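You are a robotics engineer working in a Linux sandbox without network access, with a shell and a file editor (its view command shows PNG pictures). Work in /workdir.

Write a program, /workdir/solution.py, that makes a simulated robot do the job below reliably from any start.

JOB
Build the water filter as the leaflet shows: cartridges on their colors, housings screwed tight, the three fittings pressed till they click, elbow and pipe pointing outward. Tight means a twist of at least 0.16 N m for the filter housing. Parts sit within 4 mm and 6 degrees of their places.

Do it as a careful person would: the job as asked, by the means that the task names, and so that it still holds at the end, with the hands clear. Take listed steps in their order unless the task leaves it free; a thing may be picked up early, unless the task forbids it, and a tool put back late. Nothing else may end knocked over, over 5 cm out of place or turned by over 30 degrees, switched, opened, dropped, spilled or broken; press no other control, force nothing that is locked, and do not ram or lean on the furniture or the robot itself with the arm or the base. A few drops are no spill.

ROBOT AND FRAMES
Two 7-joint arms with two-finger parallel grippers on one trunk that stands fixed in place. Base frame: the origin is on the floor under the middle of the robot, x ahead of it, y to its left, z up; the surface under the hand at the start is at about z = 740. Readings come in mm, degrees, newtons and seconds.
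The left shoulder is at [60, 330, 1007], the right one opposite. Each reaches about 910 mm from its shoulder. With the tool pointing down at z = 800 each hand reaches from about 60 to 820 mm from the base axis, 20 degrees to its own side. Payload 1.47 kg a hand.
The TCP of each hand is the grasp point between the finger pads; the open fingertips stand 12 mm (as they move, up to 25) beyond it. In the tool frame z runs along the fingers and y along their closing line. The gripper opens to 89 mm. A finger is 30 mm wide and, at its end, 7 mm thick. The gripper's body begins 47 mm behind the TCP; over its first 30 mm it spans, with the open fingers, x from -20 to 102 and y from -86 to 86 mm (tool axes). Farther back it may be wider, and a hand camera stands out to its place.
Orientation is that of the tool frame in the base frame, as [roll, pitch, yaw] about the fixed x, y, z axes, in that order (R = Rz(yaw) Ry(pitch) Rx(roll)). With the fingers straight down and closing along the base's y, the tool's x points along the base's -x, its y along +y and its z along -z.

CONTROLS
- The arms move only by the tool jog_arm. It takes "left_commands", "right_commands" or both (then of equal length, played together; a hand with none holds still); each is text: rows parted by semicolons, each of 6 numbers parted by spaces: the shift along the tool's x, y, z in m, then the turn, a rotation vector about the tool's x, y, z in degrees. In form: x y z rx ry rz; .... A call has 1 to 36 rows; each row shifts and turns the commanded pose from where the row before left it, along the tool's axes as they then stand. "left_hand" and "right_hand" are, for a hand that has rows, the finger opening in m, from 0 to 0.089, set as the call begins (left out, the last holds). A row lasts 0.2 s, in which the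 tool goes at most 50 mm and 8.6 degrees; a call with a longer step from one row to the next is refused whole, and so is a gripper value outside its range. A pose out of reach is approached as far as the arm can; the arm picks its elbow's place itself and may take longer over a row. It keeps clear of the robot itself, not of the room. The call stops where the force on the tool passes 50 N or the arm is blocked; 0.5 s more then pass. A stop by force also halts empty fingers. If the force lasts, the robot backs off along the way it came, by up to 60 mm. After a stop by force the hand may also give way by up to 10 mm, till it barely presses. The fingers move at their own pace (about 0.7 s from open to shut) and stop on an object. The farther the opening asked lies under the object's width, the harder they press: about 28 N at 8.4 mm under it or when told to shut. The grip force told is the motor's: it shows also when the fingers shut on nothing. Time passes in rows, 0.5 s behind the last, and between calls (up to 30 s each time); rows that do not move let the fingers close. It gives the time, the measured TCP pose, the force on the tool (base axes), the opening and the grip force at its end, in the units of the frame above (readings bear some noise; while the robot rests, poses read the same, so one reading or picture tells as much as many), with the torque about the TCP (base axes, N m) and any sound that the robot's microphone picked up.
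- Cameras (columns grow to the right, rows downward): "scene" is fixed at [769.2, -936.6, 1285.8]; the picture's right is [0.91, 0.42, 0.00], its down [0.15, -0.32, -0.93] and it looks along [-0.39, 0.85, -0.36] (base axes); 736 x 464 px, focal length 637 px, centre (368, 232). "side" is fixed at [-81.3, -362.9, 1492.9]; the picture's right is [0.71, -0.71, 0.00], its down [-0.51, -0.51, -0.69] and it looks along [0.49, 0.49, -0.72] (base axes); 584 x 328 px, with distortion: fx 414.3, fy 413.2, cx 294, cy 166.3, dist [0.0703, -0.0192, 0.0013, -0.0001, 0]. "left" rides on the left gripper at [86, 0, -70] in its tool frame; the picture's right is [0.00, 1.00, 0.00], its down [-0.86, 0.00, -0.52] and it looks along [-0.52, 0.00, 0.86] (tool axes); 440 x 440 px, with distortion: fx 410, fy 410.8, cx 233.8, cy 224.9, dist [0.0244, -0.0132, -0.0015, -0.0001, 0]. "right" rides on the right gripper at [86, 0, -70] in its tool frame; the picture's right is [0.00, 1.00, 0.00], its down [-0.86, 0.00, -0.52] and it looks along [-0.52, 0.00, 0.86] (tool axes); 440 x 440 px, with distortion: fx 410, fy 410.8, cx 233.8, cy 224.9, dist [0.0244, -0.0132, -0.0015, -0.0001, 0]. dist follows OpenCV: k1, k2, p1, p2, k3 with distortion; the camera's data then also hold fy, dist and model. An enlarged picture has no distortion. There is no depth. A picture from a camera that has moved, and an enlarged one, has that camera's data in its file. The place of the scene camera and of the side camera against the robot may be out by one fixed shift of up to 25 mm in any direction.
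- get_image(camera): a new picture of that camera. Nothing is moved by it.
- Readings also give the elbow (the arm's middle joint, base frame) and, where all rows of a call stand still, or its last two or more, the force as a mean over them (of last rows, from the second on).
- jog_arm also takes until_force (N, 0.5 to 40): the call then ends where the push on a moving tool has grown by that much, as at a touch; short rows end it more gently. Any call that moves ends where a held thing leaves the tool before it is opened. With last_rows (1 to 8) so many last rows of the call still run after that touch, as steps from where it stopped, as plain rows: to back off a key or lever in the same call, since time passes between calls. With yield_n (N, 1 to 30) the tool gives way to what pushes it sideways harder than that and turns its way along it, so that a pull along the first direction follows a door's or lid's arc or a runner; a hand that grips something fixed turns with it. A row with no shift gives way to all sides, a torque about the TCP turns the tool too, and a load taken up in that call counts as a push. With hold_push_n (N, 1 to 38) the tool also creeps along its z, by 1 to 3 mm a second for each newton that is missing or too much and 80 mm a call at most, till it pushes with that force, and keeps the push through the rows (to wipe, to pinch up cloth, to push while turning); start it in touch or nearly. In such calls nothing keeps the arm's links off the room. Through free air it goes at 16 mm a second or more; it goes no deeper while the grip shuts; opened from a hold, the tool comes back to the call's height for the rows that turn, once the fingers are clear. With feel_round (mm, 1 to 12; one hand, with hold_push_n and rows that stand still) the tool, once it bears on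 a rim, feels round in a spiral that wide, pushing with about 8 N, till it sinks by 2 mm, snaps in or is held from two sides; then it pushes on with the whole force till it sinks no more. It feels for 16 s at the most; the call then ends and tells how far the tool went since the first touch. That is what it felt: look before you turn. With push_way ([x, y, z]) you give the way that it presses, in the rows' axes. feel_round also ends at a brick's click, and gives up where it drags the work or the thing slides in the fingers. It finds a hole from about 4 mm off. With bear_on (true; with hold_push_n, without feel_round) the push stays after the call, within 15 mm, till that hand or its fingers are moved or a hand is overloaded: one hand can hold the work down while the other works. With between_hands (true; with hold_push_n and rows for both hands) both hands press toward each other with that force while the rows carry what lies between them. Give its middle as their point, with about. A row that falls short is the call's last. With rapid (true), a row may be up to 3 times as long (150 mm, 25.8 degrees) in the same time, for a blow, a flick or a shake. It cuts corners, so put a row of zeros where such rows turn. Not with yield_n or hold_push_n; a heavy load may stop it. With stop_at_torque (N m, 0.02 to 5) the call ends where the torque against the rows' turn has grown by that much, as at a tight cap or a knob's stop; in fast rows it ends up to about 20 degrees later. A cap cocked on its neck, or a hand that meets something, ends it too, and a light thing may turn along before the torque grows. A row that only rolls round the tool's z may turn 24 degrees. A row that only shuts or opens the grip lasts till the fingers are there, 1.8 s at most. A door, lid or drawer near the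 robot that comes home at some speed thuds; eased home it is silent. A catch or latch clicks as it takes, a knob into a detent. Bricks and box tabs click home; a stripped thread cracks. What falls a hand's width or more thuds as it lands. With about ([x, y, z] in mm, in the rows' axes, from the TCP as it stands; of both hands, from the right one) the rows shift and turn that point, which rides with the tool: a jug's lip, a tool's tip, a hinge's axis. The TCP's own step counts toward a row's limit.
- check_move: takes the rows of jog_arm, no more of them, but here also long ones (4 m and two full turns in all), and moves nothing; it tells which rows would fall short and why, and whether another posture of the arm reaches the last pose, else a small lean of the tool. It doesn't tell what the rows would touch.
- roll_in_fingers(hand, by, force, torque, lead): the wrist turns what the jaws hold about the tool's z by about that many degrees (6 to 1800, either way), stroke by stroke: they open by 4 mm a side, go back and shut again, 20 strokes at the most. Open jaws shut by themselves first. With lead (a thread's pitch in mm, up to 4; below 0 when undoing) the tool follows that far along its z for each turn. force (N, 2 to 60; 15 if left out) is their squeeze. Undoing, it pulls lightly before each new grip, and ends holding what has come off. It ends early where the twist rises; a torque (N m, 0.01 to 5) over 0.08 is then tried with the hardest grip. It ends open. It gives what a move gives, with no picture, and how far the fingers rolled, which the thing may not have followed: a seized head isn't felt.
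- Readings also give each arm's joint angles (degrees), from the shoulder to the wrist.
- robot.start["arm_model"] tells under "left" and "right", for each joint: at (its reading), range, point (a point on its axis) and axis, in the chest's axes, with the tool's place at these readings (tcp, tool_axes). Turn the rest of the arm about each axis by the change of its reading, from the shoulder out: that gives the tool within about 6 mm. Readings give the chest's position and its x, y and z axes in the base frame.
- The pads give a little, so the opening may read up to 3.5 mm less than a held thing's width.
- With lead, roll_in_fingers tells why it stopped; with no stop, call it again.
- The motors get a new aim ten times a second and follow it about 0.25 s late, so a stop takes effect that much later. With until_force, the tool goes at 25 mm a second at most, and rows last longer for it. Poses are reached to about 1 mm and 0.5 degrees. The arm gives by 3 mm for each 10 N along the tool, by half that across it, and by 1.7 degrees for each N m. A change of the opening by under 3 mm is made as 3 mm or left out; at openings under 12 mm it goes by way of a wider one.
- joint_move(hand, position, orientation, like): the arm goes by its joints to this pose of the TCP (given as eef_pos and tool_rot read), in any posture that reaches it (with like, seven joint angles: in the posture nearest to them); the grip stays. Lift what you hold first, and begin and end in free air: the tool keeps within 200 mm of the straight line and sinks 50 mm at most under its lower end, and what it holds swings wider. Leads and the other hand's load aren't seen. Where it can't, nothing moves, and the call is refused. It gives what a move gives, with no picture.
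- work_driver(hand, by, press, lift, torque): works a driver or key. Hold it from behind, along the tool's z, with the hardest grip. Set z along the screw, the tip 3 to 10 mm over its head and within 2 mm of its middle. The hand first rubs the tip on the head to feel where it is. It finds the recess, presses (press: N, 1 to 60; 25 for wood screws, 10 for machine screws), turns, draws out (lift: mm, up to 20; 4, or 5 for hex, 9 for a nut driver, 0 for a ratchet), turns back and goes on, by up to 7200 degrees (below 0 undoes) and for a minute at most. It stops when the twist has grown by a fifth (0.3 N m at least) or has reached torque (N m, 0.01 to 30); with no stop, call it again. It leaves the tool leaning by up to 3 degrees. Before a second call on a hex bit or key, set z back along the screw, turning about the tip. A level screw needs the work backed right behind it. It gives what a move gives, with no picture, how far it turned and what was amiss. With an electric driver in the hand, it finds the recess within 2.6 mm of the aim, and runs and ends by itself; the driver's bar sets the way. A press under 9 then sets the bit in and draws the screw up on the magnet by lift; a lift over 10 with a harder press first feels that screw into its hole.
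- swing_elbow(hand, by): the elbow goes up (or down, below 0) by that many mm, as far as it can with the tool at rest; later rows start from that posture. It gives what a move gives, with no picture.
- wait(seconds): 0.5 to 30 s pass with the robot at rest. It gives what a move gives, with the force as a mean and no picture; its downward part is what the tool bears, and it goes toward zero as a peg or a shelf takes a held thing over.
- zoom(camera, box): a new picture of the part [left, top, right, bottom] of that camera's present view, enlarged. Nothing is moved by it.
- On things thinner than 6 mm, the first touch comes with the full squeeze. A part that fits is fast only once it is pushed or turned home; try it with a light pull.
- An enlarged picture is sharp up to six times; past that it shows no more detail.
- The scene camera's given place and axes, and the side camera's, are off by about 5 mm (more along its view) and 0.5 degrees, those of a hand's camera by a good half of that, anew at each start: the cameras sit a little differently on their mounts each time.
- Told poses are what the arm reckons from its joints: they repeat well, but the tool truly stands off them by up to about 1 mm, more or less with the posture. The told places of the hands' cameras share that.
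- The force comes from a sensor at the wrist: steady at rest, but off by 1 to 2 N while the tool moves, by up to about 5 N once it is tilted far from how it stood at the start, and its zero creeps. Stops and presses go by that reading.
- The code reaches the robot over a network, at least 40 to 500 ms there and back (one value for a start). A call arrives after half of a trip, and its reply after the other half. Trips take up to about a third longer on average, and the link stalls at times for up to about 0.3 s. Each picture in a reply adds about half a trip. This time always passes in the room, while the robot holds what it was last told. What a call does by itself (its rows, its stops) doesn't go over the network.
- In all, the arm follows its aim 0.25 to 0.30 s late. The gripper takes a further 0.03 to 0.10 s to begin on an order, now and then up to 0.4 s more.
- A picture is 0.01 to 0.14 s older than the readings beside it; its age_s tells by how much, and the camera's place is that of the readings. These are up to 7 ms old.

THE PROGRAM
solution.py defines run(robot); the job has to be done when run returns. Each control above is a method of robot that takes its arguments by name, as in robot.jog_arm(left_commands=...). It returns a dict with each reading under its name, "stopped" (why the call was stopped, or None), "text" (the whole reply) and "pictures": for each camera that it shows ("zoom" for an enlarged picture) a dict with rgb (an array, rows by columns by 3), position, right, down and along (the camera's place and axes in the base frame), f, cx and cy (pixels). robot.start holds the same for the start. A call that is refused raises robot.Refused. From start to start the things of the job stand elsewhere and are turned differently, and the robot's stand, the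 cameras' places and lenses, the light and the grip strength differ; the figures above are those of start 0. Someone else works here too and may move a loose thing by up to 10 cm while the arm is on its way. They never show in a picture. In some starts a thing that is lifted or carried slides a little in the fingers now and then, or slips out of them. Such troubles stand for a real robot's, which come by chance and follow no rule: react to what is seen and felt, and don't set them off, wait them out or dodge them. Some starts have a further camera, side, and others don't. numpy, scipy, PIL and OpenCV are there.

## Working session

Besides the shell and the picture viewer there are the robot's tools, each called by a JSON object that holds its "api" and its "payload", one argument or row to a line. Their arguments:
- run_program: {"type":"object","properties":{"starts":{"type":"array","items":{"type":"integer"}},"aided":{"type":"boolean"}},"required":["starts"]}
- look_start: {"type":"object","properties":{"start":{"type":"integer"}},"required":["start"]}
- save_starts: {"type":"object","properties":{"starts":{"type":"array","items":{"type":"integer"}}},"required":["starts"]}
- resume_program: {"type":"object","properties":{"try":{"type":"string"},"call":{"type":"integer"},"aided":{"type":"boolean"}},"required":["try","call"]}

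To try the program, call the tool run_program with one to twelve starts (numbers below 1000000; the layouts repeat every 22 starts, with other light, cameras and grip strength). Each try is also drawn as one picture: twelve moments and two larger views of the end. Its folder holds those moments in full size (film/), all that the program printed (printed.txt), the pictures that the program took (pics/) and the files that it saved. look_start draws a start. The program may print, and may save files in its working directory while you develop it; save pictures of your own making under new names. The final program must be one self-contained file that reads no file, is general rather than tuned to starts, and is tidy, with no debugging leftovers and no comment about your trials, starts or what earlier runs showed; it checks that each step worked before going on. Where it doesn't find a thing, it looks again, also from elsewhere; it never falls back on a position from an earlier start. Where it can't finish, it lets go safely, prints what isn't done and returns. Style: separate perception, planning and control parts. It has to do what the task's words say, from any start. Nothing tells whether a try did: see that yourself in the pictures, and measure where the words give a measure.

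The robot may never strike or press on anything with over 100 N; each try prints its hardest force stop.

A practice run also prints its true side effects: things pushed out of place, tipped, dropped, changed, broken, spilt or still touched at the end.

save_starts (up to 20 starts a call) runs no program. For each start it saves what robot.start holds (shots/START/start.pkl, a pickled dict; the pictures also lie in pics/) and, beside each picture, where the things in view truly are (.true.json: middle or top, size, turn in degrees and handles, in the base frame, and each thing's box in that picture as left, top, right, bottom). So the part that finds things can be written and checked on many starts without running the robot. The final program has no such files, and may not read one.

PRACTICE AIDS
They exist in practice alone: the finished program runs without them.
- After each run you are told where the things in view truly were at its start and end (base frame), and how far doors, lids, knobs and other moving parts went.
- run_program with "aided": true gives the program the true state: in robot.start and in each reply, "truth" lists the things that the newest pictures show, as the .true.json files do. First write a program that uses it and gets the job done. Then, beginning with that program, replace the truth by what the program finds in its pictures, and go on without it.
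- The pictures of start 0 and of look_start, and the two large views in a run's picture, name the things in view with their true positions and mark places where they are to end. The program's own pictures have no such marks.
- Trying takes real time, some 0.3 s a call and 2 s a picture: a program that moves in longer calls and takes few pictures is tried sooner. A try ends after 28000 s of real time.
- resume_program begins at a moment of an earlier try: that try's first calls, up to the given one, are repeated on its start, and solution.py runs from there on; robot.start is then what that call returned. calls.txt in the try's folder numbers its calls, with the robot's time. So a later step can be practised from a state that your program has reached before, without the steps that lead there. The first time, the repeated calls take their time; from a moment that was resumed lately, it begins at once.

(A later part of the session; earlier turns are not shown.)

{"api": "run_program", "payload": {
  "starts": [298,299,300,301,302,303]
}}

```text
start 298: the program ran to its end; ended at 1098 s after 592 calls; force stops 0; side effects: none; picture: runs/033_start298/film.png
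truly, at the start (base frame, mm): water filter base middle [434.0, 11.0, 774.0], turned -88.0 degrees; riser tube middle [544.0, -229.0, 786.0], turned -90.0 degrees; white sediment cartridge middle [415.0, 287.0, 792.0], turned -33.0 degrees; riser tube middle [474.0, -229.0, 786.0], turned -90.0 degrees; black carbon cartridge middle [563.0, 36.0, 792.0], turned 148.0 degrees; riser tube middle [404.0, -230.0, 786.0], turned -90.0 degrees; orange mineral cartridge middle [302.0, -13.0, 792.0], turned -35.0 degrees; filter housing middle [312.0, 335.0, 780.0], turned 43.0 degrees; filter housing middle [299.0, 88.0, 780.0], turned -45.0 degrees; filter housing middle [319.0, -211.0, 780.0], turned 136.0 degrees; inlet elbow middle [574.0, 138.0, 762.0], turned -132.0 degrees; red flow knob middle [301.0, -82.0, 764.0], turned -172.0 degrees; outlet pipe middle [499.0, -362.0, 761.0], turned -90.0 degrees; green kit board middle [433.0, -25.0, 757.0], turned -90.0 degrees; water filter leaflet middle [757.0, -168.0, 873.0], turned -93.0 degrees
truly, at the end (base frame, mm): water filter base middle [433.0, 12.0, 774.0], turned -88.0 degrees; riser tube middle [463.0, -75.0, 802.0], turned -63.0 degrees; white sediment cartridge middle [457.0, 101.0, 824.0], turned 5.0 degrees; riser tube middle [457.0, 100.0, 802.0], turned -132.0 degrees; black carbon cartridge middle [460.0, 14.0, 824.0], turned 177.0 degrees; riser tube middle [460.0, 13.0, 802.0], turned -99.0 degrees; orange mineral cartridge middle [463.0, -75.0, 824.0], turned -38.0 degrees; filter housing middle [462.0, -75.0, 839.0], turned 117.0 degrees; filter housing middle [456.0, 100.0, 839.0], turned -66.0 degrees; filter housing middle [459.0, 12.0, 839.0], turned 114.0 degrees; inlet elbow middle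 [382.0, 136.0, 801.0], turned -89.0 degrees; red flow knob middle [386.0, 10.0, 796.0], turned 173.0 degrees; outlet pipe middle [391.0, -130.0, 850.0], turned -89.0 degrees
The water filter is built.

start 299: the program ran to its end; ended at 1361 s after 683 calls; force stops 0; side effects: none; picture: runs/033_start299/film.png
truly, at the start (base frame, mm): water filter base middle [582.0, -64.0, 774.0], turned 164.0 degrees; riser tube middle [686.0, -200.0, 786.0], turned -91.0 degrees; white sediment cartridge middle [806.0, 325.0, 759.0], turned -90.0 degrees; riser tube middle [616.0, -199.0, 786.0], turned -91.0 degrees; black carbon cartridge middle [429.0, 102.0, 792.0], turned 52.0 degrees; riser tube middle [546.0, -198.0, 786.0], turned -91.0 degrees; orange mineral cartridge middle [517.0, 100.0, 792.0], turned 13.0 degrees; filter housing middle [567.0, 394.0, 780.0], turned 89.0 degrees; filter housing middle [449.0, 339.0, 780.0], turned -143.0 degrees; filter housing middle [555.0, -358.0, 780.0], turned 29.0 degrees; inlet elbow middle [611.0, 193.0, 762.0], turned 63.0 degrees; red flow knob middle [470.0, -334.0, 764.0], turned 117.0 degrees; outlet pipe middle [485.0, -261.0, 761.0], turned -126.0 degrees; green kit board middle [578.0, 7.0, 757.0], turned -91.0 degrees; water filter leaflet middle [906.0, 76.0, 873.0], turned -94.0 degrees
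truly, at the end (base frame, mm): water filter base middle [583.0, -65.0, 774.0], turned 164.0 degrees; riser tube middle [660.0, -114.0, 802.0], turned -81.0 degrees; white sediment cartridge middle [660.0, -114.0, 824.0], turned -51.0 degrees; riser tube middle [491.0, -66.0, 802.0], turned -60.0 degrees; black carbon cartridge middle [576.0, -90.0, 824.0], turned 9.0 degrees; riser tube middle [576.0, -89.0, 802.0], turned -89.0 degrees; orange mineral cartridge middle [491.0, -65.0, 824.0], turned -7.0 degrees; filter housing middle [491.0, -66.0, 839.0], turned 144.0 degrees; filter housing middle [576.0, -90.0, 839.0], turned 58.0 degrees; filter housing middle [660.0, -113.0, 839.0], turned -156.0 degrees; inlet elbow middle [717.0, -54.0, 801.0], turned 163.0 degrees; red flow knob middle [595.0, -19.0, 796.0], turned -160.0 degrees; outlet pipe middle [460.0, 18.0, 850.0], turned 164.0 degrees
The water filter is built.

start 300: the program ran to its end; ended at 1473 s after 745 calls; force stops 0; side effects: none; picture: runs/033_start300/film.png
truly, at the start (base frame, mm): water filter base middle [498.0, 75.0, 774.0], turned 112.0 degrees; riser tube middle [578.0, -155.0, 786.0], turned -90.0 degrees; white sediment cartridge middle [686.0, 383.0, 759.0], turned 88.0 degrees; riser tube middle [508.0, -155.0, 786.0], turned -90.0 degrees; black carbon cartridge middle [374.0, 433.0, 792.0], turned -179.0 degrees; riser tube middle [438.0, -155.0, 786.0], turned -90.0 degrees; orange mineral cartridge middle [379.0, 285.0, 792.0], turned 76.0 degrees; filter housing middle [491.0, 298.0, 780.0], turned 76.0 degrees; filter housing middle [498.0, 459.0, 780.0], turned 139.0 degrees; filter housing middle [344.0, -294.0, 780.0], turned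 -164.0 degrees; inlet elbow middle [315.0, 85.0, 762.0], turned -105.0 degrees; red flow knob middle [333.0, -96.0, 764.0], turned -61.0 degrees; outlet pipe middle [455.0, -251.0, 761.0], turned -18.0 degrees; green kit board middle [468.0, 50.0, 757.0], turned -90.0 degrees; water filter leaflet middle [813.0, 63.0, 873.0], turned -107.0 degrees
truly, at the end (base frame, mm): water filter base middle [498.0, 74.0, 774.0], turned 112.0 degrees; riser tube middle [440.0, 146.0, 802.0], turned 16.0 degrees; white sediment cartridge middle [508.0, -17.0, 824.0], turned -124.0 degrees; riser tube middle [508.0, -17.0, 802.0], turned -54.0 degrees; black carbon cartridge middle [474.0, 65.0, 824.0], turned 170.0 degrees; riser tube middle [474.0, 64.0, 802.0], turned -42.0 degrees; orange mineral cartridge middle [441.0, 147.0, 824.0], turned 75.0 degrees; filter housing middle [507.0, -17.0, 839.0], turned 151.0 degrees; filter housing middle [440.0, 146.0, 839.0], turned -26.0 degrees; filter housing middle [474.0, 64.0, 839.0], turned 87.0 degrees; inlet elbow middle [589.0, -24.0, 801.0], turned 113.0 degrees; red flow knob middle [541.0, 92.0, 796.0], turned -63.0 degrees; outlet pipe middle [487.0, 222.0, 850.0], turned 113.0 degrees
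Setback: the housing slipped out of the fingers.
Setback: the left arm was stopped on its way: stopped (left hand): the held thing left the tool; the commanded pose is now the measured one.
Setback: the knob slipped out of the fingers.
Setback: the elbow slipped out of the fingers.
The water filter is built.

start 301: the program ran to its end; ended at 1576 s after 728 calls; force stops 0; side effects: none; picture: runs/033_start301/film.png
truly, at the start (base frame, mm): water filter base middle [604.0, 47.0, 774.0], turned 172.0 degrees; riser tube middle [695.0, -200.0, 786.0], turned -90.0 degrees; white sediment cartridge middle [647.0, -101.0, 792.0], turned -116.0 degrees; riser tube middle [625.0, -200.0, 786.0], turned -90.0 degrees; black carbon cartridge middle [710.0, 397.0, 792.0], turned 70.0 degrees; riser tube middle [555.0, -200.0, 786.0], turned -90.0 degrees; orange mineral cartridge middle [741.0, 262.0, 792.0], turned -106.0 degrees; filter housing middle [676.0, 187.0, 780.0], turned 89.0 degrees; filter housing middle [582.0, 314.0, 780.0], turned -63.0 degrees; filter housing middle [543.0, -364.0, 780.0], turned 84.0 degrees; inlet elbow middle [422.0, 244.0, 757.0], turned -56.0 degrees; red flow knob middle [404.0, -31.0, 752.0], turned 51.0 degrees; outlet pipe middle [410.0, -298.0, 757.0], turned -64.0 degrees; green kit board middle [585.0, 5.0, 757.0], turned -90.0 degrees
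truly, at the end (base frame, mm): water filter base middle [604.0, 47.0, 774.0], turned 172.0 degrees; riser tube middle [688.0, 8.0, 802.0], turned -62.0 degrees; white sediment cartridge middle [689.0, 9.0, 824.0], turned -91.0 degrees; riser tube middle [601.0, 22.0, 802.0], turned -91.0 degrees; black carbon cartridge middle [601.0, 21.0, 824.0], turned 1.0 degrees; riser tube middle [513.0, 34.0, 802.0], turned -88.0 degrees; orange mineral cartridge middle [513.0, 35.0, 824.0], turned -162.0 degrees; filter housing middle [687.0, 9.0, 839.0], turned 1.0 degrees; filter housing middle [600.0, 21.0, 839.0], turned 4.0 degrees; filter housing middle [513.0, 34.0, 839.0], turned 48.0 degrees; inlet elbow middle [736.0, 75.0, 801.0], turned 171.0 degrees; red flow knob middle [611.0, 94.0, 796.0], turned 93.0 degrees; outlet pipe middle [472.0, 114.0, 850.0], turned 172.0 degrees
Setback: the knob lies otherwise than planned for.
Setback: the knob needs a second look.
Setback: the knob slipped out of the fingers.
Setback: no hand gets at the elbow to turn it.
The water filter is built.

start 302: the program ran to its end; ended at 1091 s after 582 calls; force stops 0; side effects: none; picture: runs/033_start302/film.png
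truly, at the start (base frame, mm): water filter base middle [502.0, 90.0, 774.0], turned -91.0 degrees; riser tube middle [639.0, -118.0, 786.0], turned -91.0 degrees; white sediment cartridge middle [559.0, 345.0, 792.0], turned 21.0 degrees; riser tube middle [569.0, -116.0, 786.0], turned -91.0 degrees; black carbon cartridge middle [380.0, 156.0, 792.0], turned 99.0 degrees; riser tube middle [499.0, -115.0, 786.0], turned -91.0 degrees; orange mineral cartridge middle [447.0, 486.0, 792.0], turned 17.0 degrees; filter housing middle [628.0, 450.0, 780.0], turned -118.0 degrees; filter housing middle [654.0, 257.0, 780.0], turned -138.0 degrees; filter housing middle [667.0, 84.0, 780.0], turned -173.0 degrees; inlet elbow middle [668.0, 350.0, 762.0], turned -136.0 degrees; red flow knob middle [526.0, -155.0, 764.0], turned 11.0 degrees; outlet pipe middle [437.0, -294.0, 761.0], turned 161.0 degrees; green kit board middle [532.0, 89.0, 757.0], turned -91.0 degrees; water filter leaflet middle [874.0, 148.0, 873.0], turned -88.0 degrees
truly, at the end (base frame, mm): water filter base middle [502.0, 90.0, 774.0], turned -91.0 degrees; riser tube middle [527.0, 1.0, 802.0], turned -71.0 degrees; white sediment cartridge middle [529.0, 177.0, 824.0], turned -10.0 degrees; riser tube middle [529.0, 89.0, 802.0], turned -30.0 degrees; black carbon cartridge middle [528.0, 89.0, 824.0], turned 128.0 degrees; riser tube middle [530.0, 178.0, 802.0], turned -28.0 degrees; orange mineral cartridge middle [527.0, 1.0, 824.0], turned -91.0 degrees; filter housing middle [527.0, 1.0, 839.0], turned 173.0 degrees; filter housing middle [530.0, 177.0, 839.0], turned -36.0 degrees; filter housing middle [528.0, 89.0, 839.0], turned 110.0 degrees; inlet elbow middle [458.0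, 217.0, 801.0], turned -93.0 degrees; red flow knob middle [455.0, 90.0, 796.0], turned 41.0 degrees; outlet pipe middle [453.0, -50.0, 850.0], turned -91.0 degrees
The water filter is built.

start 303: the program ran to its end; ended at 1292 s after 591 calls; force stops 0; side effects: none; picture: runs/033_start303/film.png
truly, at the start (base frame, mm): water filter base middle [431.0, 156.0, 774.0], turned 177.0 degrees; riser tube middle [495.0, -50.0, 786.0], turned -90.0 degrees; white sediment cartridge middle [259.0, 467.0, 792.0], turned 20.0 degrees; riser tube middle [425.0, -50.0, 786.0], turned -90.0 degrees; black carbon cartridge middle [412.0, 384.0, 792.0], turned 90.0 degrees; riser tube middle [355.0, -50.0, 786.0], turned -90.0 degrees; orange mineral cartridge middle [238.0, 90.0, 792.0], turned -65.0 degrees; filter housing middle [244.0, 381.0, 780.0], turned -129.0 degrees; filter housing middle [437.0, 570.0, 780.0], turned -10.0 degrees; filter housing middle [430.0, -165.0, 780.0], turned -173.0 degrees; inlet elbow middle [341.0, 301.0, 762.0], turned 0.0 degrees; red flow knob middle [525.0, -191.0, 764.0], turned 133.0 degrees; outlet pipe middle [285.0, -210.0, 761.0], turned 57.0 degrees; green kit board middle [385.0, 155.0, 757.0], turned -90.0 degrees; water filter leaflet middle [722.0, 195.0, 873.0], turned -98.0 degrees
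truly, at the end (base frame, mm): water filter base middle [431.0, 156.0, 774.0], turned 177.0 degrees; riser tube middle [518.0, 125.0, 802.0], turned -80.0 degrees; white sediment cartridge middle [518.0, 124.0, 824.0], turned 6.0 degrees; riser tube middle [430.0, 130.0, 802.0], turned -89.0 degrees; black carbon cartridge middle [430.0, 130.0, 824.0], turned 90.0 degrees; riser tube middle [342.0, 135.0, 802.0], turned -86.0 degrees; orange mineral cartridge middle [342.0, 135.0, 824.0], turned -54.0 degrees; filter housing middle [430.0, 130.0, 839.0], turned -10.0 degrees; filter housing middle [342.0, 135.0, 839.0], turned 141.0 degrees; filter housing middle [517.0, 125.0, 839.0], turned -176.0 degrees; inlet elbow middle [560.0, 195.0, 801.0], turned 177.0 degrees; red flow knob middle [434.0, 203.0, 796.0], turned 153.0 degrees; outlet pipe middle [294.0, 211.0, 850.0], turned 177.0 degrees
The water filter is built.
```

{"api": "run_program", "payload": {
  "starts": [304,305,306,307,313,315]
}}

```text
start 304: the program ran to its end; ended at 1104 s after 602 calls; force stops 0; side effects: none; picture: runs/034_start304/film.png
truly, at the start (base frame, mm): water filter base middle [605.0, 149.0, 774.0], turned -70.0 degrees; riser tube middle [644.0, -109.0, 786.0], turned -89.0 degrees; white sediment cartridge middle [749.0, 431.0, 759.0], turned -96.0 degrees; riser tube middle [574.0, -111.0, 786.0], turned -89.0 degrees; black carbon cartridge middle [389.0, 151.0, 792.0], turned 149.0 degrees; riser tube middle [504.0, -112.0, 786.0], turned -89.0 degrees; orange mineral cartridge middle [368.0, 85.0, 792.0], turned 78.0 degrees; filter housing middle [617.0, 491.0, 780.0], turned 70.0 degrees; filter housing middle [418.0, 474.0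, 780.0], turned 40.0 degrees; filter housing middle [567.0, -297.0, 780.0], turned -170.0 degrees; inlet elbow middle [378.0, 350.0, 762.0], turned -121.0 degrees; red flow knob middle [431.0, -237.0, 764.0], turned -173.0 degrees; outlet pipe middle [370.0, 34.0, 754.0], turned 22.0 degrees; green kit board middle [530.0, 94.0, 757.0], turned -89.0 degrees
truly, at the end (base frame, mm): water filter base middle [604.0, 149.0, 774.0], turned -69.0 degrees; riser tube middle [629.0, 159.0, 802.0], turned -53.0 degrees; white sediment cartridge middle [598.0, 240.0, 824.0], turned 21.0 degrees; riser tube middle [598.0, 241.0, 802.0], turned -88.0 degrees; black carbon cartridge middle [629.0, 158.0, 824.0], turned 136.0 degrees; riser tube middle [660.0, 76.0, 802.0], turned -58.0 degrees; orange mineral cartridge middle [660.0, 77.0, 824.0], turned 58.0 degrees; filter housing middle [598.0, 241.0, 839.0], turned -149.0 degrees; filter housing middle [629.0, 158.0, 839.0], turned 135.0 degrees; filter housing middle [660.0, 76.0, 839.0], turned 60.0 degrees; inlet elbow middle [516.0, 251.0, 801.0], turned -69.0 degrees; red flow knob middle [560.0, 133.0, 796.0], turned -151.0 degrees; outlet pipe middle [609.0, 1.0, 850.0], turned -71.0 degrees
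Setback: the housing isn't where it was.
Setback: the housing slipped out of the fingers.
The water filter is built.

start 305: the program ran to its end; ended at 1066 s after 592 calls; force stops 0; side effects: none; picture: runs/034_start305/film.png
truly, at the start (base frame, mm): water filter base middle [426.0, 11.0, 774.0], turned -100.0 degrees; riser tube middle [535.0, -196.0, 786.0], turned -92.0 degrees; white sediment cartridge middle [567.0, -83.0, 792.0], turned 169.0 degrees; riser tube middle [465.0, -194.0, 786.0], turned -92.0 degrees; black carbon cartridge middle [448.0, 217.0, 792.0], turned -44.0 degrees; riser tube middle [395.0, -192.0, 786.0], turned -92.0 degrees; orange mineral cartridge middle [561.0, 20.0, 792.0], turned -97.0 degrees; filter housing middle [554.0, 324.0, 780.0], turned -125.0 degrees; filter housing middle [330.0, 244.0, 780.0], turned 169.0 degrees; filter housing middle [538.0, -338.0, 780.0], turned -150.0 degrees; inlet elbow middle [531.0, 403.0, 762.0], turned 43.0 degrees; red flow knob middle [278.0, -83.0, 764.0], turned -52.0 degrees; outlet pipe middle [275.0, -208.0, 754.0], turned 45.0 degrees; green kit board middle [431.0, 12.0, 757.0], turned -92.0 degrees; water filter leaflet middle [768.0, 3.0, 873.0], turned -93.0 degrees
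truly, at the end (base frame, mm): water filter base middle [425.0, 11.0, 774.0], turned -100.0 degrees; riser tube middle [436.0, -80.0, 802.0], turned -41.0 degrees; white sediment cartridge middle [466.0, 93.0, 824.0], turned -145.0 degrees; riser tube middle [466.0, 94.0, 802.0], turned -20.0 degrees; black carbon cartridge middle [451.0, 6.0, 824.0], turned -49.0 degrees; orange mineral cartridge middle [435.0, -81.0, 824.0], turned -92.0 degrees; filter housing middle [451.0, 6.0, 839.0], turned 104.0 degrees; filter housing middle [466.0, 93.0, 839.0], turned 14.0 degrees; filter housing middle [436.0, -80.0, 839.0], turned -107.0 degrees; inlet elbow middle [400.0, 143.0, 801.0], turned -101.0 degrees; red flow knob middle [379.0, 19.0, 796.0], turned 57.0 degrees; outlet pipe middle [355.0, -120.0, 850.0], turned -100.0 degrees
The water filter is built.

start 306: the program ran to its end; ended at 1110 s after 592 calls; force stops 0; side effects: none; picture: runs/034_start306/film.png
truly, at the start (base frame, mm): water filter base middle [408.0, 168.0, 774.0], turned -91.0 degrees; riser tube middle [544.0, -40.0, 786.0], turned -91.0 degrees; white sediment cartridge middle [287.0, 249.0, 792.0], turned -1.0 degrees; riser tube middle [474.0, -38.0, 786.0], turned -91.0 degrees; black carbon cartridge middle [327.0, 354.0, 792.0], turned -119.0 degrees; riser tube middle [404.0, -37.0, 786.0], turned -91.0 degrees; orange mineral cartridge middle [486.0, 557.0, 792.0], turned 43.0 degrees; filter housing middle [459.0, 402.0, 780.0], turned 175.0 degrees; filter housing middle [381.0, 497.0, 780.0], turned 32.0 degrees; filter housing middle [421.0, -113.0, 780.0], turned 165.0 degrees; inlet elbow middle [301.0, 166.0, 762.0], turned -90.0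 degrees; red flow knob middle [527.0, 143.0, 764.0], turned 106.0 degrees; outlet pipe middle [534.0, -7.0, 761.0], turned -148.0 degrees; green kit board middle [438.0, 168.0, 757.0], turned -91.0 degrees; water filter leaflet middle [767.0, 92.0, 873.0], turned -102.0 degrees
truly, at the end (base frame, mm): water filter base middle [408.0, 168.0, 774.0], turned -91.0 degrees; riser tube middle [433.0, 80.0, 802.0], turned -56.0 degrees; white sediment cartridge middle [436.0, 256.0, 824.0], turned -12.0 degrees; riser tube middle [435.0, 168.0, 802.0], turned -43.0 degrees; black carbon cartridge middle [435.0, 167.0, 824.0], turned -131.0 degrees; riser tube middle [437.0, 255.0, 802.0], turned -22.0 degrees; orange mineral cartridge middle [432.0, 79.0, 824.0], turned 41.0 degrees; filter housing middle [436.0, 255.0, 839.0], turned -9.0 degrees; filter housing middle [432.0, 79.0, 839.0], turned 128.0 degrees; filter housing middle [434.0, 167.0, 839.0], turned 130.0 degrees; inlet elbow middle [364.0, 296.0, 801.0], turned -91.0 degrees; red flow knob middle [361.0, 169.0, 796.0], turned -17.0 degrees; outlet pipe middle [358.0, 29.0, 850.0], turned -92.0 degrees
The water filter is built.

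start 307: the program ran to its end; ended at 1281 s after 652 calls; force stops 0; side effects: none; picture: runs/034_start307/film.png
truly, at the start (base frame, mm): water filter base middle [328.0, -12.0, 774.0], turned -90.0 degrees; riser tube middle [491.0, -184.0, 786.0], turned -89.0 degrees; white sediment cartridge middle [329.0, 205.0, 792.0], turned -38.0 degrees; riser tube middle [421.0, -185.0, 786.0], turned -89.0 degrees; black carbon cartridge middle [538.0, 124.0, 792.0], turned -107.0 degrees; riser tube middle [351.0, -185.0, 786.0], turned -89.0 degrees; orange mineral cartridge middle [217.0, 204.0, 792.0], turned 78.0 degrees; filter housing middle [494.0, 266.0, 780.0], turned -169.0 degrees; filter housing middle [456.0, 423.0, 780.0], turned -107.0 degrees; filter housing middle [470.0, -55.0, 780.0], turned -106.0 degrees; inlet elbow middle [308.0, 385.0, 762.0], turned -7.0 degrees; red flow knob middle [383.0, -231.0, 764.0], turned -63.0 degrees; outlet pipe middle [303.0, -252.0, 761.0], turned -112.0 degrees; green kit board middle [379.0, 20.0, 757.0], turned -89.0 degrees; water filter leaflet middle [725.0, 64.0, 873.0], turned -104.0 degrees
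truly, at the end (base frame, mm): water filter base middle [328.0, -12.0, 774.0], turned -90.0 degrees; riser tube middle [355.0, -100.0, 802.0], turned -53.0 degrees; white sediment cartridge middle [353.0, 76.0, 824.0], turned -62.0 degrees; riser tube middle [355.0, -13.0, 802.0], turned -46.0 degrees; black carbon cartridge middle [354.0, -13.0, 824.0], turned -89.0 degrees; riser tube middle [354.0, 76.0, 802.0], turned -32.0 degrees; orange mineral cartridge middle [355.0, -100.0, 824.0], turned 59.0 degrees; filter housing middle [354.0, -12.0, 839.0], turned 112.0 degrees; filter housing middle [355.0, -100.0, 839.0], turned 97.0 degrees; filter housing middle [354.0, 76.0, 839.0], turned 103.0 degrees; inlet elbow middle [281.0, 114.0, 801.0], turned -90.0 degrees; red flow knob middle [281.0, -13.0, 796.0], turned -98.0 degrees; outlet pipe middle [282.0, -153.0, 850.0], turned -89.0 degrees
Setback: the black cartridge slipped out of the fingers.
Setback: the left arm was stopped on its way: stopped (left hand): the held thing left the tool; the commanded pose is now the measured one.
The water filter is built.

start 313: the program ran to its end; ended at 1073 s after 561 calls; force stops 0; side effects: none; picture: runs/034_start313/film.png
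truly, at the start (base frame, mm): water filter base middle [531.0, 58.0, 774.0], turned -174.0 degrees; riser tube middle [635.0, -159.0, 786.0], turned -90.0 degrees; white sediment cartridge middle [555.0, 196.0, 792.0], turned 93.0 degrees; riser tube middle [565.0, -159.0, 786.0], turned -90.0 degrees; black carbon cartridge middle [555.0, 277.0, 792.0], turned 134.0 degrees; riser tube middle [495.0, -160.0, 786.0], turned -90.0 degrees; orange mineral cartridge middle [413.0, 257.0, 792.0], turned -112.0 degrees; filter housing middle [491.0, 462.0, 780.0], turned 70.0 degrees; filter housing middle [525.0, 351.0, 780.0], turned 60.0 degrees; filter housing middle [380.0, -306.0, 780.0], turned -124.0 degrees; inlet elbow middle [371.0, 384.0, 762.0], turned -46.0 degrees; red flow knob middle [429.0, -64.0, 764.0], turned 119.0 degrees; outlet pipe middle [408.0, -208.0, 761.0], turned 106.0 degrees; green kit board middle [523.0, 45.0, 757.0], turned -90.0 degrees
truly, at the end (base frame, mm): water filter base middle [531.0, 59.0, 774.0], turned -173.0 degrees; riser tube middle [622.0, 43.0, 802.0], turned -100.0 degrees; white sediment cartridge middle [621.0, 43.0, 824.0], turned 108.0 degrees; riser tube middle [534.0, 33.0, 802.0], turned -62.0 degrees; black carbon cartridge middle [535.0, 33.0, 824.0], turned 69.0 degrees; riser tube middle [447.0, 23.0, 802.0], turned -81.0 degrees; orange mineral cartridge middle [448.0, 23.0, 824.0], turned -121.0 degrees; filter housing middle [447.0, 23.0, 839.0], turned 105.0 degrees; filter housing middle [622.0, 43.0, 839.0], turned -16.0 degrees; filter housing middle [534.0, 33.0, 839.0], turned 12.0 degrees; inlet elbow middle [651.0, 120.0, 801.0], turned -173.0 degrees; red flow knob middle [526.0,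 105.0, 796.0], turned -69.0 degrees; outlet pipe middle [386.0, 89.0, 850.0], turned -173.0 degrees
The water filter is built.

start 315: the program ran to its end; ended at 1241 s after 593 calls; force stops 0; side effects: none; picture: runs/034_start315/film.png
truly, at the start (base frame, mm): water filter base middle [448.0, 59.0, 774.0], turned -90.0 degrees; riser tube middle [588.0, -146.0, 786.0], turned -90.0 degrees; white sediment cartridge middle [614.0, 442.0, 792.0], turned 28.0 degrees; riser tube middle [518.0, -146.0, 786.0], turned -90.0 degrees; black carbon cartridge middle [354.0, 244.0, 792.0], turned 46.0 degrees; riser tube middle [448.0, -146.0, 786.0], turned -90.0 degrees; orange mineral cartridge middle [582.0, 90.0, 792.0], turned 27.0 degrees; filter housing middle [613.0, 191.0, 780.0], turned 116.0 degrees; filter housing middle [313.0, 134.0, 780.0], turned 114.0 degrees; filter housing middle [617.0, -16.0, 780.0], turned -90.0 degrees; inlet elbow middle [415.0, 391.0, 762.0], turned 40.0 degrees; red flow knob middle [590.0, -296.0, 764.0], turned 84.0 degrees; outlet pipe middle [337.0, -265.0, 761.0], turned -1.0 degrees; green kit board middle [478.0, 59.0, 757.0], turned -90.0 degrees
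truly, at the end (base frame, mm): water filter base middle [448.0, 58.0, 774.0], turned -90.0 degrees; riser tube middle [474.0, -30.0, 802.0], turned -151.0 degrees; white sediment cartridge middle [474.0, 145.0, 824.0], turned -33.0 degrees; riser tube middle [474.0, 58.0, 802.0], turned -116.0 degrees; black carbon cartridge middle [474.0, 58.0, 824.0], turned 39.0 degrees; riser tube middle [474.0, 145.0, 802.0], turned -102.0 degrees; orange mineral cartridge middle [474.0, -31.0, 824.0], turned 5.0 degrees; filter housing middle [474.0, 146.0, 839.0], turned 26.0 degrees; filter housing middle [474.0, -30.0, 839.0], turned 158.0 degrees; filter housing middle [474.0, 58.0, 839.0], turned 100.0 degrees; inlet elbow middle [401.0, 184.0, 801.0], turned -89.0 degrees; red flow knob middle [401.0, 58.0, 796.0], turned 161.0 degrees; outlet pipe middle [401.0, -83.0, 850.0], turned -89.0 degrees
The water filter is built.
```

```bash
cd /workdir && md5sum solution.py /tmp/solution_final1.py runs/034_start315/solution.py runs/033_start298/solution.py && python3 - <<'E'
import numpy as np
# base x y yaw | white black orange | housings | elbow(x y yaw) knob pipe(x y yaw) | risers
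D={298:"433 12 -88|457 101 460 14 463 -75|462 -75 456 100 459 12|382 136 -89 386 10 391 -130 -89|463 -75 457 100 460 13",
299:"583 -65 164|660 -114 576 -90 491 -65|491 -66 576 -90 660 -113|717 -54 163 595 -19 460 18 164|660 -114 491 -66 576 -89",
300:"498 74 112|508 -17 474 65 441 147|507 -17 440 146 474 64|589 -24 113 541 92 487 222 113|440 146 508 -17 474 64",
301:"604 47 172|689 9 601 21 513 35|687 9 600 21 513 34|736 75 171 611 94 472 114 172|688 8 601 22 513 34",
302:"502 90 -91|529 177 528 89 527 1|527 1 530 177 528 89|458 217 -93 455 90 453 -50 -91|527 1 529 89 530 178",
303:"431 156 177|518 124 430 130 342 135|430 130 342 135 517 125|560 195 177 434 203 294 211 177|518 125 430 130 342 135",
304:"604 149 -69|598 240 629 158 660 77|598 241 629 158 660 76|516 251 -69 560 133 609 1 -71|629 159 598 241 660 76",
305:"425 11 -100|466 93 451 6 435 -81|451 6 466 93 436 -80|400 143 -101 379 19 355 -120 -100|436 -80 466 94",
306:"408 168 -91|436 256 435 167 432 79|436 255 432 79 434 167|364 296 -91 361 169 358 29 -92|433 80 435 168 437 255",
307:"328 -12 -90|353 76 354 -13 355 -100|354 -12 355 -100 354 76|281 114 -90 281 -13 282 -153 -89|355 -100 355 -13 354 76",
313:"531 59 -173|621 43 535 33 448 23|447 23 622 43 534 33|651 120 -173 526 105 386 89 -173|622 43 534 33 447 23",
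315:"448 58 -90|474 145 474 58 474 -31|474 146 474 -30 474 58|401 184 -89 401 58 401 -83 -89|474 -30 474 58 474 145"}
S=np.array([[-88,26],[0,26],[88,26]])
for k,s in D.items():
    b,c,h,f,r=[np.array(p.split(),float) for p in s.split('|')]; a=np.radians(b[2]); R=np.array([[np.cos(a),-np.sin(a)],[np.sin(a),np.cos(a)]])
    L=lambda p:(np.reshape(p,(-1,2))-b[:2])@R
    near=lambda p:np.linalg.norm(L(p)[:,None]-S,axis=2).min(1).max()
    ef=np.linalg.norm(L([f[0:2],f[3:5],f[5:7]])-[[-126.5,-47],[0,-47],[140.5,-47]],axis=1).max()
    print(k,'cartridges %.1f housings %.1f risers %.1f fittings %.1f mm; headings %.0f deg'%(np.linalg.norm(L(c)-S,axis=1).max(),near(h),near(r),ef,max(abs(f[2]-b[2]),abs(f[7]-b[2]))))
E
grep -c slipped runs/03[34]_*/printed.txt; grep -c "held thing left" runs/03[34]_*/printed.txt | grep -v ":0"
```

```text
52923f1e712e2784821be893aa83f481  solution.py
52923f1e712e2784821be893aa83f481  /tmp/solution_final1.py
52923f1e712e2784821be893aa83f481  runs/034_start315/solution.py
52923f1e712e2784821be893aa83f481  runs/033_start298/solution.py
298 cartridges 1.5 housings 0.9 risers 1.4 fittings 0.9 mm; headings 1 deg
299 cartridges 0.8 housings 1.3 risers 1.0 fittings 1.3 mm; headings 1 deg
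300 cartridges 1.2 housings 0.9 risers 1.2 fittings 1.9 mm; headings 1 deg
301 cartridges 1.5 housings 0.6 risers 1.1 fittings 1.1 mm; headings 1 deg
302 cartridges 0.8 housings 0.8 risers 1.1 fittings 0.8 mm; headings 2 deg
303 cartridges 1.5 housings 0.7 risers 0.6 fittings 1.3 mm; headings 0 deg
304 cartridges 1.3 housings 1.4 risers 1.4 fittings 1.5 mm; headings 2 deg
305 cartridges 0.9 housings 0.7 risers 0.9 fittings 1.0 mm; headings 1 deg
306 cartridges 1.1 housings 0.7 risers 1.6 fittings 1.1 mm; headings 1 deg
307 cartridges 1.0 housings 1.0 risers 1.4 fittings 1.1 mm; headings 1 deg
313 cartridges 1.3 housings 1.0 risers 1.0 fittings 1.1 mm; headings 0 deg
315 cartridges 1.0 housings 0.0 risers 1.0 fittings 0.5 mm; headings 1 deg
runs/033_start298/printed.txt:0
runs/033_start299/printed.txt:0
runs/033_start300/printed.txt:3
runs/033_start301/printed.txt:1
runs/033_start302/printed.txt:0
runs/033_start303/printed.txt:0
runs/034_start304/printed.txt:1
runs/034_start305/printed.txt:0
runs/034_start306/printed.txt:0
runs/034_start307/printed.txt:1
runs/034_start313/printed.txt:0
runs/034_start315/printed.txt:0
runs/033_start300/printed.txt:1
runs/034_start307/printed.txt:1
```

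View /workdir/runs/034_start305/film.png

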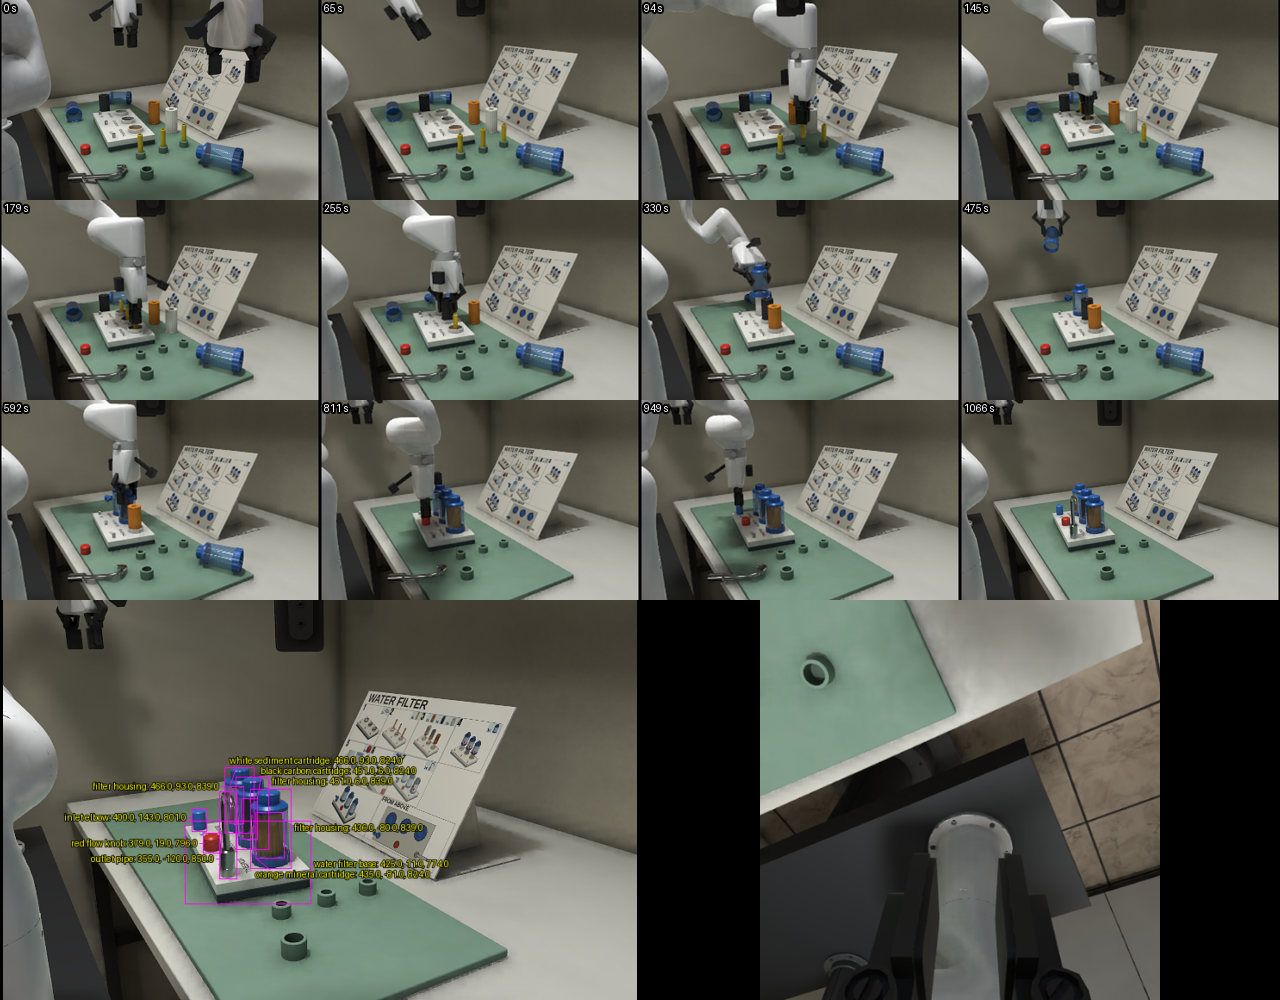

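```bash
cd /workdir && python3 - <<'E'
import glob,re,cv2,numpy as np
fs=sorted(glob.glob('runs/034_start305/pics/*.png'),key=lambda f:int(re.findall(r'/(\d+)_',f)[-1]))
fs=[f for f in fs if 105<int(re.findall(r'/(\d+)_',f)[-1])<200][:10]
ims=[cv2.putText(cv2.resize(cv2.imread(f),(260,260)),f.split('/')[-1],(4,16),0,.5,(0,0,255),1) for f in fs]
ims+=[np.zeros_like(ims[0])]*(10-len(ims))
cv2.imwrite('view/check305.png',np.vstack([np.hstack(ims[:5]),np.hstack(ims[5:])]))
E
```

```text
(no output)
```

View /workdir/view/check305.png

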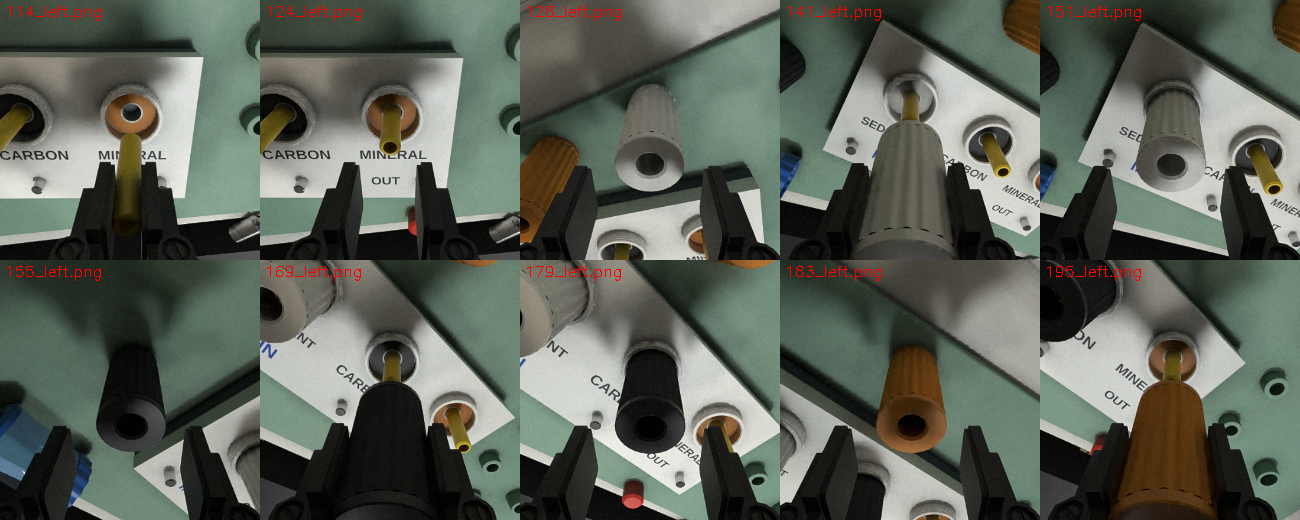

